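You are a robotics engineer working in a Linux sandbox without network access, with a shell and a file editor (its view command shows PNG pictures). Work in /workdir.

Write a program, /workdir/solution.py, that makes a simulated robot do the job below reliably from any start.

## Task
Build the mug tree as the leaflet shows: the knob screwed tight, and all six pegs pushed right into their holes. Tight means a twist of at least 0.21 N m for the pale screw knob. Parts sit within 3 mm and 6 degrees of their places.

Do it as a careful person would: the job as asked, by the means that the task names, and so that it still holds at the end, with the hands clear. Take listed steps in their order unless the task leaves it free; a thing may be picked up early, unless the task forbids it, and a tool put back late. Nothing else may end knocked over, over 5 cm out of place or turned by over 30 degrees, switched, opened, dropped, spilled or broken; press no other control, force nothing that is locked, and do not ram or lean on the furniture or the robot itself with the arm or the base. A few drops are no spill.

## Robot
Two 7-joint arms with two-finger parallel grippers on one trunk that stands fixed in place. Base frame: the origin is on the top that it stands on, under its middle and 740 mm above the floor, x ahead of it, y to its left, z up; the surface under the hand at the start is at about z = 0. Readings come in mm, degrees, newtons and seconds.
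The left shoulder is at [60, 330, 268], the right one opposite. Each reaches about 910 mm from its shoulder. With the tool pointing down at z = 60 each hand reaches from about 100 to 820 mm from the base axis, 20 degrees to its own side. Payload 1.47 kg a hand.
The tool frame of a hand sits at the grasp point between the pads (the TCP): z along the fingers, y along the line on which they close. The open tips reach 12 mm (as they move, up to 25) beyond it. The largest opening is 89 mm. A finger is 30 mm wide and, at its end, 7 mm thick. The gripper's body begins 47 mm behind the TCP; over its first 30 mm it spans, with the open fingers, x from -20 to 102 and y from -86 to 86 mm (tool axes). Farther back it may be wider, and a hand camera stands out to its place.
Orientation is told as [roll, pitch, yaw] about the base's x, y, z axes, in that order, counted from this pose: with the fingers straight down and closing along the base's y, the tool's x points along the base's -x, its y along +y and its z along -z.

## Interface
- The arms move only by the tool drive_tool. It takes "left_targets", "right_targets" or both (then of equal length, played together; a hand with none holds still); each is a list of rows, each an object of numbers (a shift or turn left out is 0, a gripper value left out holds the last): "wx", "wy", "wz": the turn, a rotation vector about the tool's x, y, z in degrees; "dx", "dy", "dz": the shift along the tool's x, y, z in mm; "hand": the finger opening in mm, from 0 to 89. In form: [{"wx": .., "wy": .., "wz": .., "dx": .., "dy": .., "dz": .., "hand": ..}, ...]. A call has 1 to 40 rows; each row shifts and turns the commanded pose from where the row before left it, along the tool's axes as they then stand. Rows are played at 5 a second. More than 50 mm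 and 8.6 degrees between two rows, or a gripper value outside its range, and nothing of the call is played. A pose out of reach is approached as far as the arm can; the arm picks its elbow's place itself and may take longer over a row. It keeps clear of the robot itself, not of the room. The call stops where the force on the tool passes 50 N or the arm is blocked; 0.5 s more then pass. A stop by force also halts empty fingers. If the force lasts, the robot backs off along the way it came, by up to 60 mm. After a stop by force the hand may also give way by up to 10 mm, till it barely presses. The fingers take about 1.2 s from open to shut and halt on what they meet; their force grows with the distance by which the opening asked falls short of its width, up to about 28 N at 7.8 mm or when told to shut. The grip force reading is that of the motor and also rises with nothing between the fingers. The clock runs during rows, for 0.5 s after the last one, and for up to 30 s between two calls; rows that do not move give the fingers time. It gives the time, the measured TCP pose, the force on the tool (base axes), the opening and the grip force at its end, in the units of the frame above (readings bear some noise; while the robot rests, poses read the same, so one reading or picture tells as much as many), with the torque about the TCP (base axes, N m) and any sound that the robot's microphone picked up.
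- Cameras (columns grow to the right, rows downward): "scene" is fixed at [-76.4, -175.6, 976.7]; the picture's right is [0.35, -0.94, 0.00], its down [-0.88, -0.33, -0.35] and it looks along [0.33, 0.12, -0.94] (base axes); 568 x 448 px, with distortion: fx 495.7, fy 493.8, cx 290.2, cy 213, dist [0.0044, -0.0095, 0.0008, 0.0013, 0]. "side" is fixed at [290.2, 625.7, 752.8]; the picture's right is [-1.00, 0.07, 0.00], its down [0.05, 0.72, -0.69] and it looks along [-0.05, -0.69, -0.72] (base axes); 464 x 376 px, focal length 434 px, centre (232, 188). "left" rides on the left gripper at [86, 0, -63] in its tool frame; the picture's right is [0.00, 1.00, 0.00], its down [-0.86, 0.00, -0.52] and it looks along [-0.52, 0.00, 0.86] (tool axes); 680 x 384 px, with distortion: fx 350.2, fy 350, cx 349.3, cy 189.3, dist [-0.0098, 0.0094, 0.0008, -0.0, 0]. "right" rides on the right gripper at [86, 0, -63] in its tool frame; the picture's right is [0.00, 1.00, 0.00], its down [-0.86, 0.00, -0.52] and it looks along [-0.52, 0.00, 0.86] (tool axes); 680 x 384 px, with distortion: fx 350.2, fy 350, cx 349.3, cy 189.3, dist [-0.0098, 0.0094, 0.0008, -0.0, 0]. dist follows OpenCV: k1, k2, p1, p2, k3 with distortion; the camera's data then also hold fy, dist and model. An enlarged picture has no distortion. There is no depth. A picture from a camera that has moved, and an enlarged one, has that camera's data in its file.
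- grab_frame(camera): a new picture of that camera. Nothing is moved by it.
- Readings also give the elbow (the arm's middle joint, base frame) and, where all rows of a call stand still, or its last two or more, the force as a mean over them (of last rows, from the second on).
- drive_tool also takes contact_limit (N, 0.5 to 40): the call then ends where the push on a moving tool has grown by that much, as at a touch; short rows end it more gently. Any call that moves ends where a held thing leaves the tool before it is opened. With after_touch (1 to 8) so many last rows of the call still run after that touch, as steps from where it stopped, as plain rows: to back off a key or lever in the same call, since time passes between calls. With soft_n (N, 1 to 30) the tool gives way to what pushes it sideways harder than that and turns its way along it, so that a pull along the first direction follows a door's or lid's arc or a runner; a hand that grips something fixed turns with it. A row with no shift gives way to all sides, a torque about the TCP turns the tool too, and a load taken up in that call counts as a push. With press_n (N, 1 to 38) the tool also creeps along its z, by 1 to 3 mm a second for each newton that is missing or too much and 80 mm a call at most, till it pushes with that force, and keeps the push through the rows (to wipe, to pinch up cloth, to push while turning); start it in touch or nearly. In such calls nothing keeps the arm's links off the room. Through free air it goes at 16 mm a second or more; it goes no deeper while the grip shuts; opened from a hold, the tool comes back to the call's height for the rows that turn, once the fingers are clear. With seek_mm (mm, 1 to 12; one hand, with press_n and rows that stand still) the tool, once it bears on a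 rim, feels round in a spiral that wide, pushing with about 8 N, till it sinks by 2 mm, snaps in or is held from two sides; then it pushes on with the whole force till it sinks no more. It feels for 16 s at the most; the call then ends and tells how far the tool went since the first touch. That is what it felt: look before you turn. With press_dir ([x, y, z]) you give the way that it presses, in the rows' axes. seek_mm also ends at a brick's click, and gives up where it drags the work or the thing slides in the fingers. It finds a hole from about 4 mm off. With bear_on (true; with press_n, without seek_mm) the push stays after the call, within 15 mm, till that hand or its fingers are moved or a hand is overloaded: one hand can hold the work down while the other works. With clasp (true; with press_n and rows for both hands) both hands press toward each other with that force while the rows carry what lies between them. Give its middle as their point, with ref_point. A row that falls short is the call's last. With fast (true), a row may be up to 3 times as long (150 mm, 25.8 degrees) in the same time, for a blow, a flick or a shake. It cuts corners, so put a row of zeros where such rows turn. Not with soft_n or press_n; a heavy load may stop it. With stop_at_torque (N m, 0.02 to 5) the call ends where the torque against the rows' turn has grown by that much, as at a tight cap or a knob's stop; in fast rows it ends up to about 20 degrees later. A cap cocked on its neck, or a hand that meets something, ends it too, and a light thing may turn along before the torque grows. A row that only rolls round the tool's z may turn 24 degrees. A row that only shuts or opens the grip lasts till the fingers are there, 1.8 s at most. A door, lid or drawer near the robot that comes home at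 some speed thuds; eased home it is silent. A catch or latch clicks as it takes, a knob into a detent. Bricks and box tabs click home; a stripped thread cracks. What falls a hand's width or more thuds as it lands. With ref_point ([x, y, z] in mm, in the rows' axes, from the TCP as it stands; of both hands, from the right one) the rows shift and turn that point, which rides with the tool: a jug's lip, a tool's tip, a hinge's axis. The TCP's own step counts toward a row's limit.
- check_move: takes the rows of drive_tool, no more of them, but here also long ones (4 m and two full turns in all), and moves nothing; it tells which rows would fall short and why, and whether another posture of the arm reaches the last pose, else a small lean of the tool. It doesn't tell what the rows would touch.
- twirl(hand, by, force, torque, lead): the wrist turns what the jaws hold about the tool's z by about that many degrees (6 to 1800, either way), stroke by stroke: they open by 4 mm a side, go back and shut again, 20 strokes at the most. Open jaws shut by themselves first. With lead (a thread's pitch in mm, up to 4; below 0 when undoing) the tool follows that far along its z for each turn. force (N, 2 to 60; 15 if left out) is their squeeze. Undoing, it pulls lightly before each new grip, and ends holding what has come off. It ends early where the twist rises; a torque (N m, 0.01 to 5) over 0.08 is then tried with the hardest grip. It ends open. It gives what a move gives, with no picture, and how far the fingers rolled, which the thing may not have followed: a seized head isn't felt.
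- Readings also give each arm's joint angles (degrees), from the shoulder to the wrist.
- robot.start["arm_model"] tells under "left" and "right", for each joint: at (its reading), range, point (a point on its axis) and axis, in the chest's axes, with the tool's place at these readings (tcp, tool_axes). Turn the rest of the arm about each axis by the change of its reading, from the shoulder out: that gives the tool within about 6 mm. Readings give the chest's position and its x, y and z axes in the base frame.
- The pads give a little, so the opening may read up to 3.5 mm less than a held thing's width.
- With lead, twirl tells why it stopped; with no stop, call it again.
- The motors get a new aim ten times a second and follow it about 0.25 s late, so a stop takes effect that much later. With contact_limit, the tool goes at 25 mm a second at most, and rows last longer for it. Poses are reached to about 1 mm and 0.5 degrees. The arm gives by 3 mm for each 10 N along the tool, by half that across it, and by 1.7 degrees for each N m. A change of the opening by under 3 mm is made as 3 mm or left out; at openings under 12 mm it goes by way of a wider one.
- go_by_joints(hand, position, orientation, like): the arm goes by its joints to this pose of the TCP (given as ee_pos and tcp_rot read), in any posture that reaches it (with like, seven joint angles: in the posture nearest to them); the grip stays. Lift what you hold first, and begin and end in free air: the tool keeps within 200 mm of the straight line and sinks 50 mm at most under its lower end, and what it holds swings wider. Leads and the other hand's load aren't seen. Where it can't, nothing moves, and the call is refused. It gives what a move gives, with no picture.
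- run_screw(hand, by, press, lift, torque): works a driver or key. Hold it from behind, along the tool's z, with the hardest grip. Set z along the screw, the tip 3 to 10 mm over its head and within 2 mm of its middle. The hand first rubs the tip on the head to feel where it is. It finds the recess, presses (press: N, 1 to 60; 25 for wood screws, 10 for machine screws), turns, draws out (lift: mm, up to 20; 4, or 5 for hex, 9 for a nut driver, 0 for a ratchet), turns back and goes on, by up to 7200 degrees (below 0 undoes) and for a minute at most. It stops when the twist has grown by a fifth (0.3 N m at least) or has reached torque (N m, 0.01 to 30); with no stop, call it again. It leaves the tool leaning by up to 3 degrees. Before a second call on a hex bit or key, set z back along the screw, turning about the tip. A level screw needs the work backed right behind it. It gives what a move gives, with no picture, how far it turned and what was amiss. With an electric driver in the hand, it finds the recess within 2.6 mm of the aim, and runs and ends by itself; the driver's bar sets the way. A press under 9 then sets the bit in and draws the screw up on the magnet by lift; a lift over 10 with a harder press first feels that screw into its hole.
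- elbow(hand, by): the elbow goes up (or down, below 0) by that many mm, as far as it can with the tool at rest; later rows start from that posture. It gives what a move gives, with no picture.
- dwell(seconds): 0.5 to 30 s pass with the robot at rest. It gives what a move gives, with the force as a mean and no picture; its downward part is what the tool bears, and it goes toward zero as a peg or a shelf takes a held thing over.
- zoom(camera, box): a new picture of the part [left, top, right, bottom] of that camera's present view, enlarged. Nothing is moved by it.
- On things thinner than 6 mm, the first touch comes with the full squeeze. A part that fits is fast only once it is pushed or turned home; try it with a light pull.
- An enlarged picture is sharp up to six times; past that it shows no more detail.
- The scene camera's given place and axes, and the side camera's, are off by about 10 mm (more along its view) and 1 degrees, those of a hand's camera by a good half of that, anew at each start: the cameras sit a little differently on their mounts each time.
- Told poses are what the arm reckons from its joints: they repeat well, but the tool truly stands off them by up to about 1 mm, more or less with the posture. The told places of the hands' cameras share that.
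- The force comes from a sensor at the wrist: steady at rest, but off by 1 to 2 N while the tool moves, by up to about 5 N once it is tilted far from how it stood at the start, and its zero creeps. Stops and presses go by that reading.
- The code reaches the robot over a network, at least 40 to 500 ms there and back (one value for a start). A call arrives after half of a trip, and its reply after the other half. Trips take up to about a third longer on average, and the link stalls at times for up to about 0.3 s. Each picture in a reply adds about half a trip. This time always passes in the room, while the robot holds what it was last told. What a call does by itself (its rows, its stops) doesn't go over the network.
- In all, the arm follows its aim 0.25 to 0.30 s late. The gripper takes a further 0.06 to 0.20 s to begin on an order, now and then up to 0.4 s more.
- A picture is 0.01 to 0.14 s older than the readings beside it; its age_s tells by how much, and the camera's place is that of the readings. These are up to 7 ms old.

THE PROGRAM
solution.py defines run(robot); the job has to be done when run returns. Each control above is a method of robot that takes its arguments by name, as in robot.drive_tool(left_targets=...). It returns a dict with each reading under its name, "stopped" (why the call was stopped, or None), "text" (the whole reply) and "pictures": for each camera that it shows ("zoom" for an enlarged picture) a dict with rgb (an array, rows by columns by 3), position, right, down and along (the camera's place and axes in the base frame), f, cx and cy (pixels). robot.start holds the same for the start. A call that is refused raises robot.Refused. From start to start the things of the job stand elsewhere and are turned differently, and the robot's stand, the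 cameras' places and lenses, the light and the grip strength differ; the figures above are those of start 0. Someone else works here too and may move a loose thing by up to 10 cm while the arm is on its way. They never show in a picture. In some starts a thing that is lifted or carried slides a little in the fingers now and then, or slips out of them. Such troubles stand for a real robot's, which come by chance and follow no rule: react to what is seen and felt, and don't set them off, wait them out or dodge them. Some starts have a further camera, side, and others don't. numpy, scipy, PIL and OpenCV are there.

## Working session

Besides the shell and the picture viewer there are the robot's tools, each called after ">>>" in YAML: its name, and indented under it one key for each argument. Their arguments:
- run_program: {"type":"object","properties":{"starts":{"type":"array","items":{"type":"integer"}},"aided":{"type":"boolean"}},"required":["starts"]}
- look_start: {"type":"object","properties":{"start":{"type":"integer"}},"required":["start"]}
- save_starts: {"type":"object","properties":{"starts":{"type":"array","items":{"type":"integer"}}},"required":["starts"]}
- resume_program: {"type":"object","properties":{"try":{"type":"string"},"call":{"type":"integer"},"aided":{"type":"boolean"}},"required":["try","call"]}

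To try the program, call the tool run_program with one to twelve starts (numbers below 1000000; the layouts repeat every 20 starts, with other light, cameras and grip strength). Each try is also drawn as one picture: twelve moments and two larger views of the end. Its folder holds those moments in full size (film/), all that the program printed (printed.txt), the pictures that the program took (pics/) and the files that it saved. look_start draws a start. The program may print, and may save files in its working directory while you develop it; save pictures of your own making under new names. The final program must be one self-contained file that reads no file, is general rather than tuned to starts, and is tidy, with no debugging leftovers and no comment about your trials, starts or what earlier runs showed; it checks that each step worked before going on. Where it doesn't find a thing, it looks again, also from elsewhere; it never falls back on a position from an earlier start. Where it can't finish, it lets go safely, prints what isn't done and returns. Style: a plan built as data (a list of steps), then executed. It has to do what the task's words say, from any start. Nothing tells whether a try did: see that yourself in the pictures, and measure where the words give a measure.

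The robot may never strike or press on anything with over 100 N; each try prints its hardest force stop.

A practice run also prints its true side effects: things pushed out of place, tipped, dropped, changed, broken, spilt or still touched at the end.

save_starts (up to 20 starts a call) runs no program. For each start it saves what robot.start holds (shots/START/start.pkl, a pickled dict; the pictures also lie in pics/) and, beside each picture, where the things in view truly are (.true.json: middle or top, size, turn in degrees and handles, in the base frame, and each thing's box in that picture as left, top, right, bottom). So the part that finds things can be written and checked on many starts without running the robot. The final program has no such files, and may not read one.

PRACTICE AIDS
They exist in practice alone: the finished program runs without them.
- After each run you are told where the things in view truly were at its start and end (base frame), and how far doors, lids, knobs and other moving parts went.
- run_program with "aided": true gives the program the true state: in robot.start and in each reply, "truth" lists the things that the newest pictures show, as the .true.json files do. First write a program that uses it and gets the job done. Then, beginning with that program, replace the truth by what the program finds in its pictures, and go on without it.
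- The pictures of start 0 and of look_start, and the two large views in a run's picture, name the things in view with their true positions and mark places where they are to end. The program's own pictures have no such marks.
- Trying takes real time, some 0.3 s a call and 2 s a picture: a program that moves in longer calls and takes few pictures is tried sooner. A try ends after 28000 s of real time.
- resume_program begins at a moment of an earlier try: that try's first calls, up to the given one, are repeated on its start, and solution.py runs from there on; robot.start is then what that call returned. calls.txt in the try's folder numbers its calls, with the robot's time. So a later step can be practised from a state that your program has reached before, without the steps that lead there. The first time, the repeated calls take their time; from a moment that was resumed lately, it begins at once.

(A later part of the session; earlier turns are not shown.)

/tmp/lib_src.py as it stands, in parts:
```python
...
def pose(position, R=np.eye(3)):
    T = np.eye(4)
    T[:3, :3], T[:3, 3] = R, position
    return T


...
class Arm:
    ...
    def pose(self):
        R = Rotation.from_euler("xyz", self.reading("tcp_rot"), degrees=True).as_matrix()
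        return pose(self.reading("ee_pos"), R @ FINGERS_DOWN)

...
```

```bash
cd /workdir; cat /tmp/all.txt; sed -n '/===== knob tight/,$p' runs/017_start1/log.txt | cut -c1-250 | sed 's/tighten_knob>//; s/STOP stopped in//' | head -75
```

```text
== layout 0 
      6 short collar onto the rod: the collar is out of reach
NOT DONE from short collar onto the rod
   [28, 64, 104, 137, 137, 137] calls 81 pics 23 gap (11.7, 'right ball18 t=96') j3 62 pegerr [] cpu 198
== layout 4 
   [28, 65, 96, 127, 156, 220, 341, 394, 448, 502, 539, 589, 641, 650] calls 394 pics 78 gap (4.3, 'right ball7 t=385') j3 74 pegerr [0.4 0.4 0.6 0.5 0.4 0.4] cpu 40
== layout 5 
      6 short collar onto the rod: the collar is not where it was
NOT DONE from short collar onto the rod
   [28, 67, 100, 130, 339, 344] calls 183 pics 62 gap (6.1, 'right ball17 t=324') j3 69 pegerr [] cpu 177
== layout 6 
   [28, 65, 98, 134, 165, 233, 344, 405, 459, 513, 561, 614, 667, 676] calls 402 pics 79 gap (4.2, 'right ball16 t=396') j3 94 pegerr [0.5 0.5 0.4 0.3 0.3 0.4] cpu 44
== layout 7 
      6 upper hub onto the rod, its holes between the lower ones: the right arm finds no way
NOT DONE from upper hub onto the rod, its holes between the lower ones
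   [30, 68, 99, 119, 132] calls 75 pics 19 gap (9.9, 'left ball10 t=75') j3 50 pegerr [] cpu 11
== layout 8 
   [28, 64, 95, 131, 164, 235, 347, 408, 462, 515, 553, 607, 659, 667] calls 396 pics 78 gap (4.2, 'right ball16 t=451') j3 65 pegerr [0.4 0.5 0.6 0.6 0.5 0.5] cpu 42
== layout 9 
   [28, 65, 99, 148, 176, 236, 352, 421, 476, 537, 586, 644, 700, 709] calls 417 pics 81 gap (4.0, 'right ball7 t=528') j3 108 pegerr [0.5 0.5 1.2 0.4 0.3 0.3] cpu 42
== layout 10 
   SHORT left [ 175.    16.1 -135.8  114.7   11.4   77.3 -110.3] [[5.6]]
   SHORT left [ 175.    16.1 -135.9  114.7   11.4   77.3 -118.2] [[6.1]]
   SHORT left [ 175.    16.  -135.9  114.7   11.4   77.3 -126.2] [[6.1]]
   SHORT left [ 175.    16.  -135.9  114.7   11.4   77.3 -134.2] [[6.1]]
   SHORT left [ 175.    16.1 -135.8  114.7   11.5   77.3 -127.6] [[6.5]]
   SHORT left [ 175.    16.  -136.1  114.8   11.4   77.1 -127.6] [[6.3]]
   SHORT left [ 175.    15.9 -136.3  115.    11.3   76.9 -127.8] [[6.4]]
   SHORT left [ 175.    15.8 -136.6  115.2   11.2   76.8 -127.9] [[6.6]]
   SHORT left [ 175.    15.8 -136.8  115.3   11.1   76.6 -128. ] [[6.7]]
   SHORT left [ 175.    15.7 -137.1  115.5   10.9   76.4 -128.2] [[6.8]]
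   SHORT left [ 175.    15.6 -137.4  115.7   10.8   76.2 -128.3] [[7.]]
   SHORT left [ 175.    15.5 -137.7  115.9   10.7   76.  -128.5] [[7.1]]
   SHORT left [ 175.    15.4 -137.9  116.    10.6   75.8 -128.6] [[7.3]]
   SHORT left [ 175.    15.3 -138.2  116.2   10.5   75.6 -128.8] [[7.4]]
   SHORT left [ 175.    15.2 -138.5  116.4   10.4   75.4 -129. ] [[7.5]]
   SHORT left [ 175.    15.1 -138.9  116.5   10.3   75.3 -129.2] [[7.7]]
   SHORT left [ 175.    15.  -139.2  116.7   10.2   75.1 -129.4] [[7.8]]
   SHORT left [ 175.    15.  -139.5  116.9   10.    74.9 -129.6] [[8.]]
   SHORT left [ 175.    14.9 -139.8  117.     9.9   74.7 -129.8] [[8.1]]
knob tight: the knob does not get tight
   SHORT left [ 175.    15.8 -135.9  116.7   11.4   75.1 -127.4] [[16.4]]
   SHORT left [ 175.    15.7 -136.1  116.9   11.2   74.9 -127.9] [[6.7]]
   [28, 64, 99, 144, 176, 241, 474, 530, 590, 646, 693, 748, 801, 812] calls 444 pics 81 gap (-3.5, 'left ball29 t=261') j3 155 pegerr [0.6 0.6 0.5 0.6 0.4 0.5] cpu 45
== layout 11 
      6 short collar onto the rod: the collar is out of reach
NOT DONE from short collar onto the rod
   [28, 64, 98, 142, 145, 145] calls 90 pics 25 gap (7.0, 'left ball5 t=5') j3 59 pegerr [] cpu 111
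== layout 13 
   [29, 67, 102, 133, 161, 200, 320, 379, 444, 505, 561, 625, 685, 694] calls 397 pics 76 gap (-4.0, 'right ball0 t=693') j3 113 pegerr [0.5 0.5 0.6 0.4 0.5 0.6] cpu 37
== layout 14 
      6 upper hub onto the rod, its holes between the lower ones: the left arm finds no way
      6 hands clear: the left arm finds no way
NOT DONE from upper hub onto the rod, its holes between the lower ones
   [19, 56, 92, 109, 109] calls 63 pics 16 gap (11.7, 'right ball9 t=84') j3 61 pegerr [] cpu 14
== layout 15 
   [28, 65, 105, 139, 167, 205, 317, 375, 427, 481, 521, 569, 622, 631] calls 376 pics 75 gap (4.1, 'right ball16 t=367') j3 116 pegerr [0.6 0.6 0.5 0.5 0.5 0.4] cpu 34
== layout 16 
lower peg 1: the left arm finds no way
lower peg 1: the peg is out of reach
lower peg 1: the left arm finds no way
lower peg 1: the peg is out of reach
lower peg 1: the left arm finds no way
lower peg 1: the peg is out of reach
NOT DONE from lower peg 1
   [28, 65, 103, 141, 170, 208, 320, 374, 380] calls 210 pics 39 gap (5.5, 'right ball17 t=151') j3 116 pegerr [] cpu 44
== layout 17 
   [28, 66, 99, 130, 159, 219, 336, 394, 448, 502, 551, 604, 657, 666] calls 403 pics 79 gap (4.2, 'right ball16 t=385') j3 116 pegerr [0.3 0.4 0.4 0.4 0.4 0.4] cpu 38
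== layout 18 
   [28, 66, 102, 146, 175, 217, 334, 392, 446, 500, 539, 587, 640, 649] calls 386 pics 77 gap (4.2, 'right ball7 t=382') j3 69 pegerr [0.5 0.5 0.5 0.5 0.4 0.4] cpu 42
== layout 19 
   [28, 66, 98, 129, 158, 196, 309, 369, 422, 476, 525, 578, 631, 639] calls 386 pics 76 gap (4.3, 'right ball7 t=360') j3 39 pegerr [0.6 0.6 0.5 0.3 0.3 0.4] cpu 40
 266.2 ===== knob tight
 266.2 PIC 35 right over_knob>look [('foot',352,-32,141,-2,0),('hub',352,-32,225,116,0),('hub',352,-32,123,-63,0),('spacer',352,-32,174,-85,0),('collar',352,-32,260,-115,0),('knob',352,-32,300,-45,0)]
 266.2    fit#60 over_knob>measure_tree v[35] ['hub', 'collar', 'knob'] d[-0.6 -0.5 -1.3] r[ 0.  0.  0.] -> [351.8 -31.5 198.7] yaw-2.6 ag0.95 n268
 267.7 r steer>move n1  p[351.8 -31.5 314.1] F[ 0.4  0.5  0.1] tw0.01 o54.3 J[ 78 -14 -29 116  -6  77 132]  
 272.2 l press_foot>go>travel n13  p[ 352.2   66.7  112.6] F[-0.4  0.7  0.1] tw0.00 o59.5 J[ 34  -9   0 154  65  32  67]  
 275.8 l press_foot>steer>move n3 {'contact_limit': 5} p[ 351.6   24.3   55.5] F[-0.5  0.7  0.2] tw0.00 o59.5 J[  38    6    4  147   85   25   52]  
 277.5 l press_foot>steer>move n5 {'contact_limit': 4} p[ 353.1   25.4   46.7] F[-0.2  1.1  0.8] tw0.00 o59.5 J[  37    8    4  146   87   25   50]  row 5 (left hand): the force on the tool changed by as much as was asked; the c 
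 279.4 l press_foot>bear_down n2 {'press_n': 20.0, 'press_dir': [0.57, 0.0, 0.82], 'bear_on': True} p[ 354.8   24.2   45.5] F[-4.2  5.5 22. ] tw0.22 o63.6 J[  37    8    4  146   88   26   48]  
 283.4 r roll n14  p[351.7 -31.5 313.8] F[ 0.   0.1  0. ] tw-0.00 o43.6 J[ 128  -37  -63  113  -32   86 -139]  
 288.3 r roll n14 {'stop_at_torque': 0.12} p[352.1 -32.3 313.4] F[ 0.6 -0.5  2.7] tw0.04 o30.4 J[ 76 -14 -27 116  -6  76 139]  
 292.3 r roll n14  p[352.1 -31.2 312.5] F[ 0.2 -0.2 -0.1] tw0.00 o43.9 J[ 128  -36  -62  114  -32   86 -140]  
 297.7 r roll n14 {'stop_at_torque': 0.12} p[351.9 -31.9 312. ] F[ 0.5 -0.4  2.6] tw0.03 o30.4 J[ 74 -14 -26 116  -6  76 140]  
 301.7 r roll n14  p[352.6 -31.6 311.4] F[ 0.   0.   0.3] tw-0.00 o43.9 J[ 127  -36  -63  114  -31   85 -140]  
 306.6 r roll n14 {'stop_at_torque': 0.12} p[352.1 -31.5 311. ] F[-0.1 -0.4  3.1] tw0.04 o30.4 J[ 73 -13 -24 116  -6  76 140]  
 310.6 r roll n14  p[351.6 -31.5 310. ] F[-0.1  0.2 -0.2] tw0.01 o43.9 J[ 126  -35  -62  114  -30   84 -140]  
 314.8 r roll n14 {'stop_at_torque': 0.12} p[352.2 -32.1 309.5] F[-0.3 -1.   2.7] tw0.05 o30.4 J[ 74 -14 -25 116  -6  76 140]  
 318.8 r roll n14  p[352.  -31.8 308.2] F[ 0.   0.3 -0.1] tw0.01 o43.9 J[ 125  -34  -62  114  -29   84 -141]  
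 323.4 r roll n14 {'stop_at_torque': 0.12} p[352.1 -32.3 307.7] F[-0.1 -0.6  0. ] tw-0.02 o30.4 J[ 74 -14 -26 117  -6  76 141]  
 327.3 r roll n14  p[351.8 -32.5 307.5] F[-0.4  0.   0. ] tw0.00 o43.9 J[ 124  -33  -62  115  -29   83 -141]  
 332.3 r roll n14 {'stop_at_torque': 0.12} p[352.2 -32.1 306.6] F[-0.6 -1.5  3.1] tw0.04 o30.4 J[ 74 -14 -26 117  -6  76 141]  
 336.5 r roll n14  p[352.4 -31.6 305.6] F[ 0.   0.4  0.3] tw0.01 o43.9 J[ 124  -32  -62  115  -28   83 -142]  
 338.8 r roll n14 {'stop_at_torque': 0.12} p[352.  -32.  306.1] F[ 0.2  2.2  0. ] tw-0.07 o30.4 J[112 -24 -55 116 -20  79 -95]  row 5 (right hand): the torque grew by the amount asked; the commanded pose is  
 340.8 r roll n4  p[352.1 -31.4 306.3] F[ 0.   0.2  0.1] tw0.00 o43.9 J[ 126  -35  -62  115  -31   84 -152]  
 342.7 r roll n15 {'stop_at_torque': 0.12} p[352.5 -31.8 306.4] F[-0.4  0.7 -0.1] tw-0.08 o30.4 J[ 123  -33  -61  115  -29   82 -144]  row 3 (right hand): the torque grew by the amount asked; the commanded pose is  
 344.3 r roll n2  p[352.5 -31.9 306.5] F[-0.1 -0.1 -0.1] tw0.01 o43.9 J[ 126  -36  -62  115  -31   84 -159]  
 346.1 r roll n15 {'stop_at_torque': 0.12} p[352.2 -32.3 306.6] F[-0.7 -0.3  0. ] tw-0.34 o30.4 J[ 125  -35  -62  115  -30   84 -153]  row 3 (right hand): the torque grew by the amount asked; the commanded pose is  
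 347.7 r roll n2  p[351.9 -32.  306.7] F[ 0.1  0.4  0. ] tw0.01 o43.9 J[ 127  -37  -62  115  -32   84 -161]  
 349.5 r roll n15 {'stop_at_torque': 0.12} p[352.  -32.5 306.9] F[-0.6 -0.7  0. ] tw-0.20 o30.0 J[ 126  -36  -62  115  -31   84 -160]  row 3 (right hand): the torque grew by the amount asked; the commanded pose is  
 351.1 r roll n2  p[352.  -32.4 307. ] F[ 0.2  0.2 -0.1] tw0.01 o43.9 J[ 126  -36  -62  115  -32   84 -160]  
 352.9 r roll n15 {'stop_at_torque': 0.12} p[352.  -32.5 307.3] F[-0.1 -1.   0. ] tw-0.21 o30.0 J[ 126  -36  -62  115  -31   84 -159]  row 3 (right hand): the torque grew by the amount asked; the commanded pose is  
 354.5 r roll n2  p[351.9 -32.4 307.5] F[ 0.  0.  0.] tw0.01 o43.9 J[ 126  -36  -62  115  -32   84 -161]  
 356.2 r roll n15 {'stop_at_torque': 0.12} p[351.9 -32.7 307.7] F[ 0.  -0.9 -0.3] tw-0.19 o30.0 J[ 126  -36  -62  115  -32   84 -160]  row 3 (right hand): the torque grew by the amount asked; the commanded pose is  
 357.8 r roll n2  p[351.7 -32.7 307.9] F[ 0.1  0.3 -0.2] tw0.01 o43.9 J[ 126  -36  -62  115  -32   85 -161]  
 359.6 r roll n15 {'stop_at_torque': 0.12} p[351.8 -32.9 308. ] F[-0.2  0.5 -0.4] tw-0.17 o30.0 J[ 125  -36  -62  115  -31   84 -161]  row 3 (right hand): the torque grew by the amount asked; the commanded pose is  
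 361.2 r roll n2  p[351.8 -32.9 308.1] F[-0.2  0.3 -0.5] tw0.01 o43.9 J[ 125  -36  -62  115  -31   84 -161]  
 363.2 r roll n15 {'stop_at_torque': 0.12} p[351.6 -33.1 308.2] F[-0.1 -0.3  0.1] tw-0.19 o30.0 J[ 125  -35  -61  115  -31   84 -159]  row 3 (right hand): the torque grew by the amount asked; the commanded pose is  
 364.9 r roll n2  p[351.5 -33.  308.4] F[ 0.2  0.3  0.1] tw-0.01 o43.9 J[ 126  -36  -61  115  -31   84 -161]  
 366.5 r roll n15 {'stop_at_torque': 0.12} p[351.5 -33.1 308.6] F[-0.2  0.4  0. ] tw-0.22 o30.4 J[ 125  -35  -61  115  -31   84 -160]  row 2 (right hand): the torque grew by the amount asked; the commanded pose is  
 368.1 r roll n2  p[351.3 -33.1 308.8] F[-0.2  0.4 -0.1] tw0.01 o43.9 J[ 125  -36  -61  115  -31   84 -161]  
 369.9 r roll n15 {'stop_at_torque': 0.12} p[351.3 -33.3 308.9] F[ 0.1 -0.5 -0.2] tw-0.23 o30.0 J[ 125  -35  -61  115  -31   84 -160]  row 3 (right hand): the torque grew by the amount asked; the commanded pose is  
 369.9 !!!!! Trouble the knob does not get tight
 370.9 l recover>stand_off>move n2  p[ 351.7   25.8   55. ] F[-0.8  0.7 -0.1] tw0.00 o59.5 J[  37    6    4  147   85   25   51]  row 2 (left hand): the held thing left the tool; the commanded pose is now the  
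 372.3 l recover>stand_off>move n3  p[ 351.5   66.4  112.3] F[-0.5  0.5  0. ] tw-0.01 o59.5 J[ 33 -10   0 154  66  32  66]  
 374.1 r recover>stand_off>set_fingers n1  p[351.4 -33.3 308.9] F[ 0.2  0.1 -0.1] tw0.01 o54.9 J[ 125  -35  -61  115  -31   84 -160]  
 375.4 r recover>stand_off>move n3  p[350.4 -34.1 378.9] F[-0.1  0.3 -0.1] tw0.00 o54.9 J[ 125  -32  -58  104  -27   94 -163]  
 379.2 l go>park>travel n13  p[ 319.2  430.   410.2] F[ 0.   0.3  0. ] tw0.01 o59.5 J[  0 -37 -12 118  -8  98  79]  
 386.6 r reach_for_knob>go>travel n31  p[352.3 -31.6 372.7] F[ 0.2  0.2  0.2] tw0.01 o54.9 J[ 82 -13 -32 105  -7  87  51]  
 386.6 PIC 36 right reach_for_knob>over_knob>look [('foot',353,-32,141,-1,0),('hub',353,-32,225,116,0),('hub',352,-32,123,-63,0),('spacer',353,-32,174,-84,0),('collar',353,-32,260,-115,0),('knob',353,-32,294,-113,0)]
 386.6    fit#61 reach_for_knob>over_knob>measure_tree v[36] ['hub', 'collar', 'knob'] d[ 0.7 -0.6 -0.8] r[ 0.  0.  0.] -> [352.4 -32.1 199.2] yaw-2.6 ag0.94 n251
 388.0 r reach_for_knob>steer>move n1  p[352.  -31.5 349.9] F[ 0.1  0.4 -0.1] tw0.01 o54.9 J[ 82 -14 -31 109  -8  83  52]  
 390.5 r reach_for_knob>steer>move n3 {'contact_limit': 5} p[352.4 -32.7 307.6] F[ 0.   0.4  0. ] tw0.01 o54.9 J[ 83 -15 -34 117  -8  76  53]  
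 390.5 PIC 37 right over_knob>look [('foot',353,-32,141,-1,0),('hub',353,-32,225,116,0),('hub',352,-32,123,-63,0),('spacer',353,-32,174,-84,0),('collar',353,-32,260,-115,0),('knob',353,-32,294,-113,0)]
 390.5    fit#62 over_knob>measure_tree v[37] ['hub', 'collar', 'knob'] d[-0.7 -0.2 -1.7] r[ 0.  0.  0.] -> [351.8 -32.3 198.3] yaw-2.6 ag0.91 n268
 391.9 r steer>move n1  p[352.4 -32.6 307.5] F[ 0.1  0.4 -0.1] tw0.01 o54.9 J[ 83 -15 -34 117  -8  76  53]  
 396.5 l press_foot>go>travel n13  p[ 351.5   64.3  112.9] F[-0.6  0.8  0.2] tw0.02 o59.5 J[ 32  -9   2 154  66  32  68]  
 400.2 l press_foot>steer>move n3 {'contact_limit': 5} p[ 352.2   24.7   55.5] F[-0.8  0.7  0.2] tw0.00 o59.5 J[  36    6    5  147   86   25   51]  
 401.9 l press_foot>steer>move n5 {'contact_limit': 4} p[ 351.8   24.1   47. ] F[-0.5  0.9  0.8] tw0.01 o59.5 J[  36    8    6  146   88   25   49]  row 5 (left hand): the force on the tool changed by as much as was asked; the c 
 403.6 l press_foot>bear_down n2 {'press_n': 20.0, 'press_dir': [0.58, -0.01, 0.82], 'bear_on': True} p[ 354.6   24.1   47.1] F[-1.3  1.4 17.1] tw0.09 o57.2 J[  35    8    5  146   87   25   50]  
 406.4 r roll n11  p[351.8 -31.5 307.1] F[ 0.   0.4  0.1] tw0.00 o43.9 J[100 -19 -47 116 -14  77 -59]  row 7 (left hand): the held thing left the tool; the commanded pose is now the  
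 407.9 r roll n11 {'stop_at_torque': 0.12} p[352.  -31.4 307.2] F[ 0.3  0.1  0. ] tw-0.11 o30.0 J[100 -19 -47 116 -14  77 -59]  row 3 (right hand): the torque grew by the amount asked; the commanded pose is  
 410.5 r roll n6  p[352.  -31.4 307.1] F[ 0.   0.1 -0.2] tw0.01 o43.9 J[ 121  -30  -60  115  -26   82 -150]  
 412.3 r roll n15 {'stop_at_torque': 0.12} p[352.8 -31.7 307.6] F[ 1.   2.  -0.1] tw-0.10 o31.2 J[ 119  -29  -60  115  -25   81 -150]  row 3 (right hand): the torque grew by the amount asked; the commanded pose is  
 413.9 r roll n2  p[352.4 -32.1 307.5] F[ 0.   0.1 -0.1] tw0.00 o43.6 J[ 123  -32  -61  115  -28   82 -159]  
 415.7 r roll n15 {'stop_at_torque': 0.12} p[352.4 -32.8 307.5] F[-1.7 -2.   0.3] tw-0.24 o30.4 J[ 122  -32  -61  115  -27   82 -157]  row 3 (right hand): the torque grew by the amount asked; the commanded pose is  
 417.3 r roll n2  p[351.9 -32.3 307.9] F[-0.2  0.3 -0.2] tw0.01 o43.9 J[ 123  -32  -61  115  -28   83 -161]  
 419.1 r roll n15 {'stop_at_torque': 0.12} p[352.1 -33.2 307.7] F[-1.6 -2.6  1.2] tw-0.35 o30.4 J[ 122  -32  -61  115  -27   82 -158]  row 3 (right hand): the torque grew by the amount asked; the commanded pose is  
 420.7 r roll n2  p[352.6 -32.  308.1] F[ 0.   0.5  0. ] tw-0.00 o43.9 J[ 123  -32  -61  115  -28   83 -161]  
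 422.5 r roll n15 {'stop_at_torque': 0.12} p[352.8 -33.  308.3] F[-1.3 -2.3  0.6] tw-0.33 o30.4 J[ 122  -32  -61  115  -27   83 -159]  row 3 (right hand): the torque grew by the amount asked; the commanded pose is  
 424.1 r roll n2  p[352.7 -32.1 308.6] F[ 0.1  0.1 -0.1] tw-0.00 o43.9 J[ 123  -32  -61  115  -28   83 -161]  
 425.9 r roll n15 {'stop_at_torque': 0.12} p[353.2 -32.4 308.8] F[-1.2  0.2  0.3] tw-0.23 o30.0 J[ 122  -31  -61  115  -27   82 -160]  row 2 (right hand): the torque grew by the amount asked; the commanded pose is  
 427.5 r roll n2  p[353.1 -32.4 308.9] F[ 0.   0.3 -0.3] tw0.00 o43.9 J[ 122  -32  -61  115  -27   82 -161]  
 429.3 r roll n15 {'stop_at_torque': 0.12} p[353.1 -32.8 309. ] F[-0.6 -1.   0.3] tw-0.27 o30.0 J[ 121  -31  -60  115  -27   82 -161]  row 3 (right hand): the torque grew by the amount asked; the commanded pose is  
 430.6 r roll n2  p[353.  -32.7 309.2] F[-0.4  0.2 -0.2] tw0.00 o43.9 J[ 121  -31  -60  115  -27   82 -162]  
 432.4 r roll n15 {'stop_at_torque': 0.12} p[352.9 -33.  309.3] F[-1.  -0.9  0.2] tw-0.27 o30.0 J[ 121  -31  -60  115  -27   82 -160]  row 3 (right hand): the torque grew by the amount asked; the commanded pose is  
 434.0 r roll n2  p[352.8 -32.9 309.5] F[-0.1  0.2  0. ] tw0.00 o43.9 J[ 122  -31  -60  115  -27   82 -161]  
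```

View /workdir/runs/017_start12/film.png

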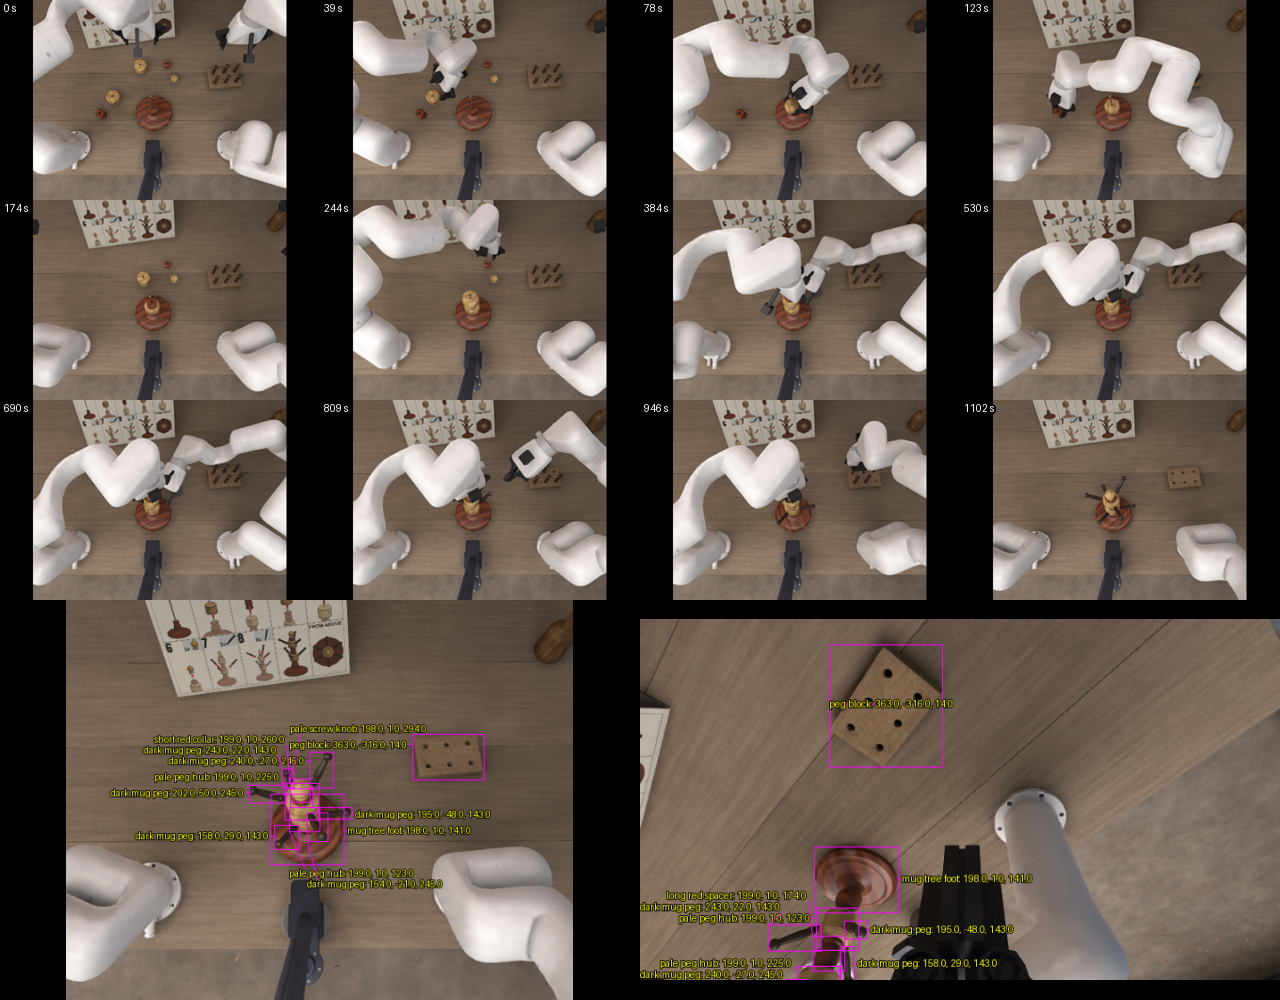

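```bash
cd /workdir && cat > dev/lg.sh <<'E'
#!/bin/bash
# lg.sh RUN t0 t1 : compact log
awk -v a=$2 -v b=$3 '$1>=a && $1<=b' /workdir/runs/$1/log.txt | sed -E 's/STOP stopped in //; s/\((left|right) hand\): //; s/the force on the tool changed.*/TOUCH/; s/the torque grew.*/TORQUE/; s/; the commanded pose.*//; s/\{.contact_limit.: ([0-9.]+)\}/c\1/; s/\{.stop_at_torque.: ([0-9.]+)\}/t\1/; s/>move n/ n/; s/ +/ /g; s/\[ /[/g; s/ \]/]/g' | { if [ -z "$J" ]; then sed -E 's/ J\[[^]]*\]//'; else cat; fi; } | { if [ -z "$T" ]; then sed -E '/ PIC /s/ \[\(.*//'; else cat; fi; } | cut -c1-${W:-190}
E
chmod +x dev/lg.sh; grep -n "twist\|!!!!\|=====" runs/017_start3/log.txt | cut -c1-150 | grep -v "twist>roll" | sed -E 's/ J\[.*//; s/ +/ /g' | head -60; grep "twist>rest" runs/017_start2/log.txt | awk '{print $1}' | tr '\n' ' '; grep "twist>rest" runs/017_start2/log.txt | grep -o "tw[-0-9.]* " | tr '\n' ' '; echo;  grep "twist>rest" runs/017_start12/log.txt | grep -o "tw[-0-9.]* " | tr '\n' ' '
```

```text
1: 0.0 ===== find the parts
20: 26.9 ===== lower hub onto the rod
56: 68.6 ===== long spacer onto the rod
84: 102.2 ===== upper hub onto the rod, its holes between the lower ones
86: 107.1 !!!!! NoWay the left arm finds no way
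87: 107.1 !!!!! NoWay the left arm finds no way
88: 107.1 !!!!! NoWay the left arm finds no way
91: 107.1 !!!!! NoWay the left arm finds no way
93: 114.0 !!!!! Lost the left arm was stopped on its way
153: 174.8 ===== short collar onto the rod
187: 211.4 ===== knob onto its thread
216: 250.1 ===== knob tight
256: 351.1 !!!!! Trouble the knob does not get tight
271: 377.5 !!!!! Trouble the right arm fell short
290: 408.2 l tighten_knob>twist>rest n3 p[ 314.7 1.1 307.3] F[ 0.4 0.2 0. ] tw-0.01 o44.1
292: 411.3 l tighten_knob>twist>rest n3 p[ 315. 1.4 307.4] F[ 0.6 0.2 0.2] tw0.16 o30.9
294: 413.8 l tighten_knob>twist>rest n3 p[ 315.1 1.5 307.5] F[ 0.3 0.4 0.2] tw-0.07 o30.3
296: 416.4 l tighten_knob>twist>rest n3 p[ 315.2 1.5 307.5] F[ 0.7 -0.1 0.6] tw0.16 o30.3
298: 418.9 l tighten_knob>twist>rest n3 p[ 315.2 1. 307.4] F[ 0. 0.7 -0.1] tw0.24 o30.9
300: 421.4 l tighten_knob>twist>rest n3 p[ 315.2 1. 307.4] F[-0.2 0.9 0.2] tw0.17 o31.2
302: 423.9 l tighten_knob>twist>rest n3 p[ 315.4 1.2 307.2] F[-0.4 0.4 0.2] tw0.27 o31.2
304: 426.4 l tighten_knob>twist>rest n3 p[ 315.4 1.2 307.2] F[ 0.5 0.2 0.2] tw0.03 o31.2
306: 428.9 l tighten_knob>twist>rest n3 p[ 315.5 1.3 307.2] F[ 0.6 0.5 0.5] tw-0.05 o30.9
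308: 431.4 l tighten_knob>twist>rest n3 p[ 315.6 1.3 307.2] F[ 0.4 0.3 0.1] tw0.18 o30.0
313: 436.3 ===== lower peg 1
370: 494.1 ===== lower peg 2
425: 553.5 ===== lower peg 3
480: 608.1 ===== upper peg 1
515: 638.1 !!!!! Trouble the peg does not go into its hole
553: 667.1 !!!!! Trouble the peg does not go into its hole
591: 696.5 !!!!! Trouble the peg does not go into its hole
629: 725.8 !!!!! Trouble the peg does not go into its hole
667: 755.3 !!!!! Trouble the peg does not go into its hole
705: 785.1 !!!!! Trouble the peg does not go into its hole
706: 785.1 ===== hands clear
561.8 565.8 569.0 572.4 575.6 578.9 582.2 585.6 tw0.01  tw0.07  tw0.10  tw0.14  tw0.20  tw0.18  tw0.18  tw0.33  
tw0.01  tw0.17  tw0.22  tw0.27  tw0.34  
```

```bash
cd /workdir && J=1 dev/lg.sh 017_start3 102 116; echo; J=1 dev/lg.sh 017_start3 250 437 | sed 's/tighten_knob>//' | awk 'NR<24 || NR>38'
```

```text
 102.2 l stack n6 p[370.1 -95.1 210.9] F[-0.8 4.8 -2.1] tw-0.01 o60.0 J[49 50 13 47 -11 119 -1] 
 102.2 PIC 16 left stack>look
 102.2 fit#19 stack v[16] ['spacer'] d[-0.1 -0.2 1.2] r[0. 0. 0.] -> [315.2 0.9 149.2] yaw-59.7 ag0.90 n156
 102.2 ===== upper hub onto the rod, its holes between the lower ones
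 107.1 l go>park>travel n16 p[320. 429.6 410.4] F[0. 0.1 -0.2] tw0.00 o60.0 J[13 -39 -20 118 -13 99 -95] 
 107.1 !!!!! NoWay the left arm finds no way
 107.1 !!!!! NoWay the left arm finds no way
 107.1 !!!!! NoWay the left arm finds no way
 107.1 REFUSED left take>go>travel [223.6 -207.2 125.2] [0.6 -0.1 -0.8] 13 left hand would fall short: row 10, 11, 12, 13 (row 10: the arm would meet the other arm; short by 86.0 mm and 0.0 
 107.1 REFUSED left take>go>travel [223.6 -207.2 125.2] [0.6 -0.1 -0.8] 14 left hand would fall short: row 11, 12, 13, 14 (row 11: the arm would meet the other arm; short by 90.0 mm and 0.0 
 107.1 !!!!! NoWay the left arm finds no way
 114.0 l take>go>travel n24 p[173. -180.8 279.3] F[-1. -3.8 2.6] tw0.01 o81.9 J[146 -7 -56 121 -46 54 -96] row 21 the arm was blocked (arm near the other arm); the commanded ['stops so far: 
 114.0 !!!!! Lost the left arm was stopped on its way

 250.1 r start_knob>release>set_fingers n1 p[315. 1.4 311.9] F[-0.5 0.5 -0.2] tw-0.01 o54.9 J[45 -12 7 116 1 76 151] ['stops so far: 1']
 250.1 ===== knob tight
 250.1 PIC 39 right over_knob>look
 250.1 fit#53 over_knob>measure_tree v[39] ['hub', 'collar', 'knob'] d[-0.4 1.3 -2.4] r[0. 0. 0.] -> [315.3 1.6 197.6] yaw99.4 ag0.89 n244
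 251.3 r steer n1 p[315.6 1.2 313.2] F[-0.6 0.7 -0.9] tw-0.01 o54.9 J[45 -12 6 115 1 76 150] ['stops so far: 1']
 257.1 l press_foot>go>travel n21 p[363.8 88.2 111.7] F[-0.1 -3. 0.7] tw-0.02 o60.0 J[112 -23 -89 144 18 42 71] ['stops so far: 1']
 260.6 l press_foot>steer n3 c5 p[343. 51. 55.1] F[-0.4 -2.5 0.5] tw-0.01 o60.0 J[136 -29 -107 146 17 28 71] ['stops so far: 1']
 262.1 l press_foot>steer n5 c4 p[343.4 50.6 46.7] F[0.2 -2.3 0.8] tw-0.02 o60.0 J[138 -30 -110 146 16 27 71] row 4 TOUCH
 264.1 l press_foot>bear_down n2 {'press_n': 20.0, 'press_dir': [0.58, -0.0, 0.82], 'bear_on': True} p[345.8 49.6 46.9] F[-1.4 -3.6 18.5] tw0.21 o57.9 J[139 -30 -110 145 16 27 7
 268.1 r roll n15 p[315.4 1. 313.5] F[-0.7 0.8 -0.4] tw-0.00 o43.5 J[73 -13 -19 115 -4 77 -156] ['stops so far: 1']
 272.4 r roll n15 t0.12 p[315.4 0.6 312.5] F[-0.5 0.8 -0.7] tw-0.00 o30.9 J[44 -12 7 116 2 76 156] ['stops so far: 1']
 276.6 r roll n15 p[314.8 0.8 311.8] F[-0.4 0.4 -0.3] tw0.00 o43.5 J[74 -13 -19 116 -4 76 -156] ['stops so far: 1']
 281.0 r roll n15 t0.12 p[315.4 0.2 311.] F[0. 0.1 -0.7] tw0.02 o30.9 J[45 -12 7 116 1 76 156] ['stops so far: 1']
 285.1 r roll n15 p[315.2 1. 311.] F[-0.4 0.7 -0.6] tw-0.00 o43.5 J[70 -12 -16 116 -4 76 -157] ['stops so far: 1']
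 290.1 r roll n15 t0.12 p[315.4 0.6 309.8] F[-0.6 0. 2.4] tw0.03 o30.3 J[42 -12 9 116 2 76 157] ['stops so far: 1']
 294.2 r roll n15 p[315.7 1.1 309.3] F[-0.3 0.8 -0.8] tw-0.01 o44.1 J[72 -12 -17 116 -4 76 -156] ['stops so far: 1']
 299.8 r roll n15 t0.12 p[315.3 0.9 308.3] F[-0.3 0.9 -0.5] tw-0.01 o31.2 J[43 -12 8 116 2 76 156] ['stops so far: 1']
 303.9 r roll n15 p[315.2 0.9 308.] F[-0.4 0.8 -0.6] tw-0.00 o43.5 J[73 -13 -19 116 -4 76 -156] ['stops so far: 1']
 309.1 r roll n15 t0.12 p[315.6 0.7 306.8] F[0.3 1.2 -0.4] tw-0.02 o30.3 J[45 -12 7 117 1 75 157] ['stops so far: 1']
 313.2 r roll n15 p[315.2 1.1 306.4] F[-0.6 0.8 -0.8] tw0.00 o44.1 J[70 -12 -16 117 -3 75 -157] ['stops so far: 1']
 317.7 r roll n15 t0.12 p[315.4 0.5 305.5] F[-0.5 -0.2 -0.2] tw-0.14 o30.0 J[46 -12 6 117 1 75 112] row 15 TORQUE
 321.4 r roll n13 p[315.3 0.9 305.7] F[-0.7 0.8 -0.8] tw-0.01 o44.1 J[69 -12 -15 116 -3 75 -158] ['stops so far: 1']
 322.9 r roll n15 t0.12 p[315.4 0.7 306.] F[-0.5 0.4 -0.9] tw-0.23 o30.3 J[68 -12 -14 117 -3 75 -156] row 2 TORQUE
 348.1 r roll n15 t0.12 p[314.4 -0. 307.4] F[-0.3 1.2 -0.4] tw-0.35 o30.3 J[63 -13 -9 117 -2 75 -158] row 3 TORQUE
 349.6 r roll n2 p[314.2 -0. 307.4] F[-0.6 0.6 -0.4] tw0.00 o44.1 J[63 -13 -10 117 -2 75 -162] ['stops so far: 1']
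 351.1 r roll n15 t0.12 p[314.4 -0.1 307.6] F[-0.5 1.2 -0.5] tw-0.26 o30.3 J[63 -13 -9 117 -2 75 -159] row 2 TORQUE
 351.1 !!!!! Trouble the knob does not get tight
 352.1 l recover>stand_off n2 p[343.3 51.2 57.9] F[0. -2.6 0.] tw-0.00 o60.3 J[135 -28 -107 146 17 29 72] row 2 the held thing left the tool
 353.4 l recover>stand_off n3 p[363.4 85.6 115.] F[0.6 -2.5 0.1] tw0.00 o60.3 J[112 -22 -88 143 19 43 70] ['stops so far: 1']
 354.9 r recover>stand_off>set_fingers n1 p[314.2 -0.1 307.7] F[-1. 0.6 -0.5] tw-0.01 o54.9 J[63 -13 -9 117 -2 75 -160] ['stops so far: 1']
 356.1 r recover>stand_off n3 p[313.7 0.1 378.1] F[-0.4 0.7 -0.6] tw-0.01 o54.9 J[62 -12 -8 105 -2 86 -160] ['stops so far: 1']
 360.4 r go>park>travel n17 p[321. -429.7 410.4] F[-0.9 0.6 -0.2] tw0.00 o54.9 J[18 -40 -23 118 -15 100 -92] ['stops so far: 1']
 364.4 l reach_for_knob>go>travel n14 p[315.4 1.5 372.4] F[0.7 0.5 -0.1] tw-0.00 o55.2 J[100 -16 -40 105 -10 87 77] ['stops so far: 1']
 364.4 PIC 40 left reach_for_knob>over_knob>look
 364.4 fit#54 reach_for_knob>over_knob>measure_tree v[40] ['hub', 'collar', 'knob'] d[-1.1 -1.6 -1.9] r[0. 0. 0.] -> [314.1 0.1 198.1] yaw99.4 ag0.89 n269
 365.7 l reach_for_knob>steer n1 p[314.1 0.4 348.8] F[0.6 0.3 -0.3] tw-0.00 o55.2 J[100 -16 -40 110 -10 83 77] ['stops so far: 1']
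 368.0 l reach_for_knob>steer n3 c5 p[313.8 -0.1 307.1] F[0.2 -0.1 0.1] tw-0.01 o55.2 J[101 -17 -42 116 -12 77 77] ['stops so far: 1']
 368.0 PIC 41 left over_knob>look
 368.0 fit#55 over_knob>measure_tree v[41] ['hub', 'collar', 'knob'] d[-0.2 0.5 -2.5] r[0. 0. 0.] -> [314. 0.5 197.5] yaw99.4 ag0.87 n271
 369.2 l steer n1 p[314.7 0.4 307.6] F[-0.1 -0.8 0.2] tw-0.00 o55.2 J[100 -18 -42 117 -12 76 78] ['stops so far: 1']
 377.5 r press_foot>go>travel n31 p[265.5 -84.3 159.2] F[-0.4 0.7 -0.1] tw-0.00 o60.0 J[35 -48 26 177 62 22 124] ["right hand out of reach, approached as far as the arm can: row 30 (row 30: 
 377.5 !!!!! Trouble the right arm fell short
 378.3 l recover>stand_off>set_fingers n1 p[314.8 0.5 307.6] F[0.3 -0.3 0.2] tw-0.01 o55.2 J[100 -18 -42 117 -12 76 78] ['stops so far: 1']
 379.6 l recover>stand_off n3 p[314.2 0.8 377.3] F[0. 0. 0.] tw-0.02 o55.2 J[101 -16 -41 105 -11 87 77] ['stops so far: 1']
 383.7 r go>park>travel n12 p[320. -428.2 411.3] F[-0.4 1. -0.3] tw0.00 o60.0 J[0 -37 -12 118 -8 98 79] ['stops so far: 1']
 384.8 l reach_for_knob>go>travel n1 p[314.5 0.8 372.1] F[0.1 0.4 0.3] tw-0.02 o55.2 J[101 -16 -41 105 -11 87 77] ['stops so far: 1']
 384.8 PIC 42 left reach_for_knob>over_knob>look
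 384.8 fit#56 reach_for_knob>over_knob>measure_tree v[42] ['hub', 'collar', 'knob'] d[0.4 0. -1.8] r[0. 0. 0.] -> [314.4 0.6 198.2] yaw99.4 ag0.91 n268
 386.0 l reach_for_knob>steer n1 p[314.4 0.6 349.2] F[0.2 0.6 0.1] tw-0.00 o55.2 J[100 -17 -41 110 -10 83 77] ['stops so far: 1']
 388.3 l reach_for_knob>steer n3 c5 p[313.8 0.1 307.2] F[0.2 -0.1 0.5] tw0.00 o55.2 J[101 -17 -42 117 -12 77 78] ['stops so far: 1']
 388.3 PIC 43 left over_knob>look
 388.3 fit#57 over_knob>measure_tree v[43] ['hub', 'collar', 'knob'] d[-0.2 -0.3 -2.1] r[0. 0. 0.] -> [314.1 0.3 197.9] yaw99.4 ag0.86 n268
 389.5 l steer n1 p[313.9 0.2 307.2] F[-0.2 -0.3 0.8] tw-0.00 o55.2 J[101 -17 -42 117 -12 76 78] ['stops so far: 1']
 394.6 r press_foot>go>travel n13 p[390.6 -75.4 107.5] F[-0.7 0.4 -0.2] tw-0.00 o60.0 J[26 15 -7 124 42 70 38] ['stops so far: 1']
 398.1 r press_foot>steer n3 c5 p[356.9 -42.8 54.8] F[-0.7 0.7 -0.2] tw-0.00 o60.0 J[31 19 -6 129 50 62 34] ['stops so far: 1']
 399.6 r press_foot>steer n5 c4 p[357.1 -43.4 46.5] F[-0.5 0.5 0.7] tw-0.00 o60.0 J[31 21 -5 129 50 61 33] row 5 TOUCH
 401.2 r press_foot>bear_down n2 {'press_n': 20.0, 'press_dir': [0.68, -0.0, 0.73], 'bear_on': True} p[360.1 -41.1 46.2] F[-1.4 2.2 16.2] tw-0.16 o60.3 J[31 21 -5 128 50 61 33] 
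 403.8 l roll n5 p[314.8 1. 307.6] F[0.3 0.2 0.4] tw-0.01 o44.4 J[88 -15 -32 117 -8 76 158] ['stops so far: 1']
 405.5 l roll n15 t0.12 p[315.5 0.2 307.1] F[2.1 -1.6 0.2] tw-0.39 o30.3 J[86 -14 -30 117 -7 75 152] row 3 TORQUE
 407.0 l twist>roll n2 p[314.7 1. 307.5] F[0.4 0.1 -0.2] tw-0.01 o44.1 J[87 -15 -31 117 -8 76 162] ['stops so far: 1']
 408.2 l twist>rest n3 p[314.7 1.1 307.3] F[0.4 0.2 0.] tw-0.01 o44.1 J[87 -15 -31 117 -8 76 162] ['stops so far: 1']
 410.1 l twist>roll n3 p[315. 1.3 307.5] F[0.6 0.7 0.5] tw0.19 o30.9 J[87 -15 -31 117 -8 76 158] ['stops so far: 1']
 411.3 l twist>rest n3 p[315. 1.4 307.4] F[0.6 0.2 0.2] tw0.16 o30.9 J[87 -15 -31 117 -8 76 158] ['stops so far: 1']
 412.6 l twist>roll n3 p[315.1 1.5 307.5] F[0.1 0.2 0.4] tw0.15 o30.3 J[88 -15 -31 117 -8 75 152] ['stops so far: 1']
 413.8 l twist>rest n3 p[315.1 1.5 307.5] F[0.3 0.4 0.2] tw-0.07 o30.3 J[88 -15 -31 117 -8 75 152] ['stops so far: 1']
 415.1 l twist>roll n3 p[315.2 1.5 307.5] F[0.5 -0.3 0.2] tw0.34 o30.3 J[88 -15 -32 117 -8 75 148] ['stops so far: 1']
 416.4 l twist>rest n3 p[315.2 1.5 307.5] F[0.7 -0.1 0.6] tw0.16 o30.3 J[88 -15 -32 117 -8 75 148] ['stops so far: 1']
 417.6 l twist>roll n3 p[315.2 1.1 307.4] F[0. 0.4 0.1] tw0.46 o30.9 J[88 -15 -32 117 -8 76 143] ['stops so far: 1']
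 418.9 l twist>rest n3 p[315.2 1. 307.4] F[0. 0.7 -0.1] tw0.24 o30.9 J[88 -15 -32 117 -8 76 143] ['stops so far: 1']
 420.1 l twist>roll n3 p[315.2 1. 307.4] F[0.5 0.5 0.2] tw0.32 o31.2 J[88 -15 -32 117 -8 76 138] ['stops so far: 1']
 421.4 l twist>rest n3 p[315.2 1. 307.4] F[-0.2 0.9 0.2] tw0.17 o31.2 J[88 -15 -32 117 -8 76 138] ['stops so far: 1']
 422.7 l twist>roll n3 p[315.4 1.2 307.2] F[0. 0.4 0.2] tw0.27 o31.2 J[89 -15 -32 117 -8 76 133] ['stops so far: 1']
 423.9 l twist>rest n3 p[315.4 1.2 307.2] F[-0.4 0.4 0.2] tw0.27 o31.2 J[89 -15 -32 117 -8 76 133] ['stops so far: 1']
 425.2 l twist>roll n3 p[315.4 1.2 307.2] F[-0.2 0.4 0.2] tw0.16 o31.2 J[89 -15 -33 117 -8 76 128] ['stops so far: 1']
 426.4 l twist>rest n3 p[315.4 1.2 307.2] F[0.5 0.2 0.2] tw0.03 o31.2 J[89 -15 -33 117 -8 76 128] ['stops so far: 1']
 427.7 l twist>roll n3 p[315.5 1.3 307.2] F[-0.1 0.7 0.8] tw0.09 o30.9 J[92 -16 -35 117 -9 76 124] ['stops so far: 1']
 428.9 l twist>rest n3 p[315.5 1.3 307.2] F[0.6 0.5 0.5] tw-0.05 o30.9 J[92 -16 -35 117 -9 76 123] ['stops so far: 1']
 430.2 l twist>roll n3 p[315.6 1.3 307.2] F[0.5 0.1 -0.2] tw0.22 o30.0 J[92 -16 -36 117 -9 76 119] ['stops so far: 1']
 431.4 l twist>rest n3 p[315.6 1.3 307.2] F[0.4 0.3 0.1] tw0.18 o30.0 J[92 -16 -36 117 -9 76 119] ['stops so far: 1']
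 432.9 l stand_off>set_fingers n1 p[315.5 1.3 307.3] F[-0.1 0.2 0.2] tw-0.01 o54.9 J[92 -16 -36 117 -9 76 118] ['stops so far: 1']
 434.1 l stand_off n3 p[315.2 1.2 376.8] F[0.4 0.2 0.2] tw-0.01 o54.9 J[91 -14 -33 105 -8 87 117] ['stops so far: 1']
 435.0 r stand_off n2 p[356.8 -42.7 55.4] F[0. 0.6 -0.2] tw-0.01 o60.0 J[31 19 -5 129 50 61 34] row 2 the held thing left the tool
 436.3 r stand_off n3 p[391. -76.9 106.3] F[-0.9 1. -0.5] tw0.00 o60.0 J[27 15 -9 124 43 70 37] ['stops so far: 1']
 436.3 ===== lower peg 1
```

```bash
cd /workdir && grep -h "stops so far\|REFUSED\|out of reach" runs/017_start12/log.txt | grep -v "\['stops so far: 1'\]" | cut -c1-420 | head; grep -h "REFUSED\|out of reach\|blocked" runs/017_start[123]/log.txt | cut -c1-520 | head; ls -l --time-style=full-iso runs/017_start12/v0{01,20,40,60,80}.pkl; grep -rh "twirl" runs/00[4-9]*/printed.txt runs/01[0-4]*/printed.txt | cut -c1-300 | head
```

```text
 918.0 r g>push_home>move n12  p[284.7 -54.  192.1] F[ 1.   0.2  0.7] tw-0.04 o0.0 J[ 31  -1  -6 132  41  83  40] STOP stopped in row 12 (right hand): the force on the tool passed its limit at 50 N (the readin ['stops so far: 1, the hardest at 50 N']
 919.4 r g>push_home>rest n3  p[284.7 -53.9 192.1] F[ 0.5  0.4  0.4] tw-0.04 o0.0 J[ 31  -1  -6 132  41  83  40]  ['stops so far: 1, the hardest at 50 N']
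 920.3 r g>push_home>move n1  p[285.9 -53.  191.9] F[-0.2  0.6  0. ] tw-0.04 o0.0 J[ 31  -1  -6 132  41  83  40]  ['stops so far: 1, the hardest at 50 N']
 922.0 r g>push_home>move n5  p[335.5 -86.4 241.6] F[-0.4  0.5 -0.1] tw-0.04 o0.0 J[ 27   1 -10 120  36  94  42]  ['stops so far: 1, the hardest at 50 N']
 924.7 l present_hole>turn_tree>set_fingers n1  p[ 199.4    3.3  304.3] F[ 0.   0.3  0.4] tw-0.00 o55.1 J[ 24 -30  34 127  17  79  80]  ['stops so far: 1, the hardest at 50 N']
 926.1 l turn_tree>steer>move n1  p[ 198.2    3.3  305.4] F[-0.1  0.2  0.4] tw-0.00 o55.4 J[ 24 -30  34 127  17  79  81]  ['stops so far: 1, the hardest at 50 N']
 928.0 l present_hole>turn_tree>roll n4  p[ 198.1    2.9  305. ] F[-0.2  0.4  0.3] tw-0.00 o46.4 J[ 10 -37  43 127  24  82 134]  ['stops so far: 1, the hardest at 50 N']
 931.1 l present_hole>turn_tree>roll n9  p[ 198.     2.8  305. ] F[-0.4 -0.2  0.4] tw0.07 o31.0 J[ 24 -30  34 127  17  79  81]  ['stops so far: 1, the hardest at 50 N']
 932.0 l present_hole>turn_tree>set_fingers n1  p[ 198.     2.8  305. ] F[-0.9 -0.7  0.3] tw0.02 o31.0 J[ 24 -30  34 127  17  79  81]  ['stops so far: 1, the hardest at 50 N']
 933.2 l present_hole>turn_tree>bear_down n2 {'press_n': 12.0, 'press_dir': [0.0, -0.0, 1.0], 'bear_on': True} p[ 198.4    2.5  305.1] F[-3.5  4.7 13.7] tw0.01 o31.0 J[ 24 -30  34 127  17  79  81]  ['stops so far: 1, the hardest at 50 N']
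 107.1 REFUSED left take>go>travel [ 223.6 -207.2  125.2] [ 0.6 -0.1 -0.8] 13 left hand would fall short: row 10, 11, 12, 13 (row 10: the arm would meet the other arm; short by 86.0 mm and 0.0 degrees; another posture of the arm reaches the last pose)
 107.1 REFUSED left take>go>travel [ 223.6 -207.2  125.2] [ 0.6 -0.1 -0.8] 14 left hand would fall short: row 11, 12, 13, 14 (row 11: the arm would meet the other arm; short by 90.0 mm and 0.0 degrees; another posture of the arm reaches the last pose)
 114.0 l take>go>travel n24  p[ 173.  -180.8  279.3] F[-1.  -3.8  2.6] tw0.01 o81.9 J[146  -7 -56 121 -46  54 -96] STOP stopped in row 21 (left hand): the arm was blocked (arm near the other arm); the commanded ['stops so far: 1']
 377.5 r press_foot>go>travel n31  p[265.5 -84.3 159.2] F[-0.4  0.7 -0.1] tw-0.00 o60.0 J[ 35 -48  26 177  62  22 124]  ["right hand out of reach, approached as far as the arm can: row 30 (row 30: the arm would meet the robot's body; short by 33.0 mm and 0.0 degrees)", 'stops so far: 1']
-rw-r--r-- 1 agent agent 305373 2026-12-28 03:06:46.521030160 +0000 runs/017_start12/v001.pkl
-rw-r--r-- 1 agent agent 307744 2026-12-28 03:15:44.640296405 +0000 runs/017_start12/v020.pkl
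-rw-r--r-- 1 agent agent 317892 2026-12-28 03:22:33.164232705 +0000 runs/017_start12/v040.pkl
-rw-r--r-- 1 agent agent 366591 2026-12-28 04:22:13.367353999 +0000 runs/017_start12/v060.pkl
-rw-r--r-- 1 agent agent 371701 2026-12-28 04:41:30.682685047 +0000 runs/017_start12/v080.pkl
192s twirl: r p[353.7 -29.8 313.3] err[0. 0. 0.] F[-0.1  0.5  0.1] T[-0.08, -0.04, 0.0] o45.2 g0.0 stop=None [353.9 -30.4 278.1] ['fingers rolled: 360.0', 'strokes: 3']
336s twirl: r p[353.1 -30.6 303.6] err[0. 0. 0.] F[0.  0.1 0.2] T[-0.04, -0.03, 0.0] o44.9 g0.0 stop=None  ['fingers rolled: 737.0', 'strokes: 8']
```

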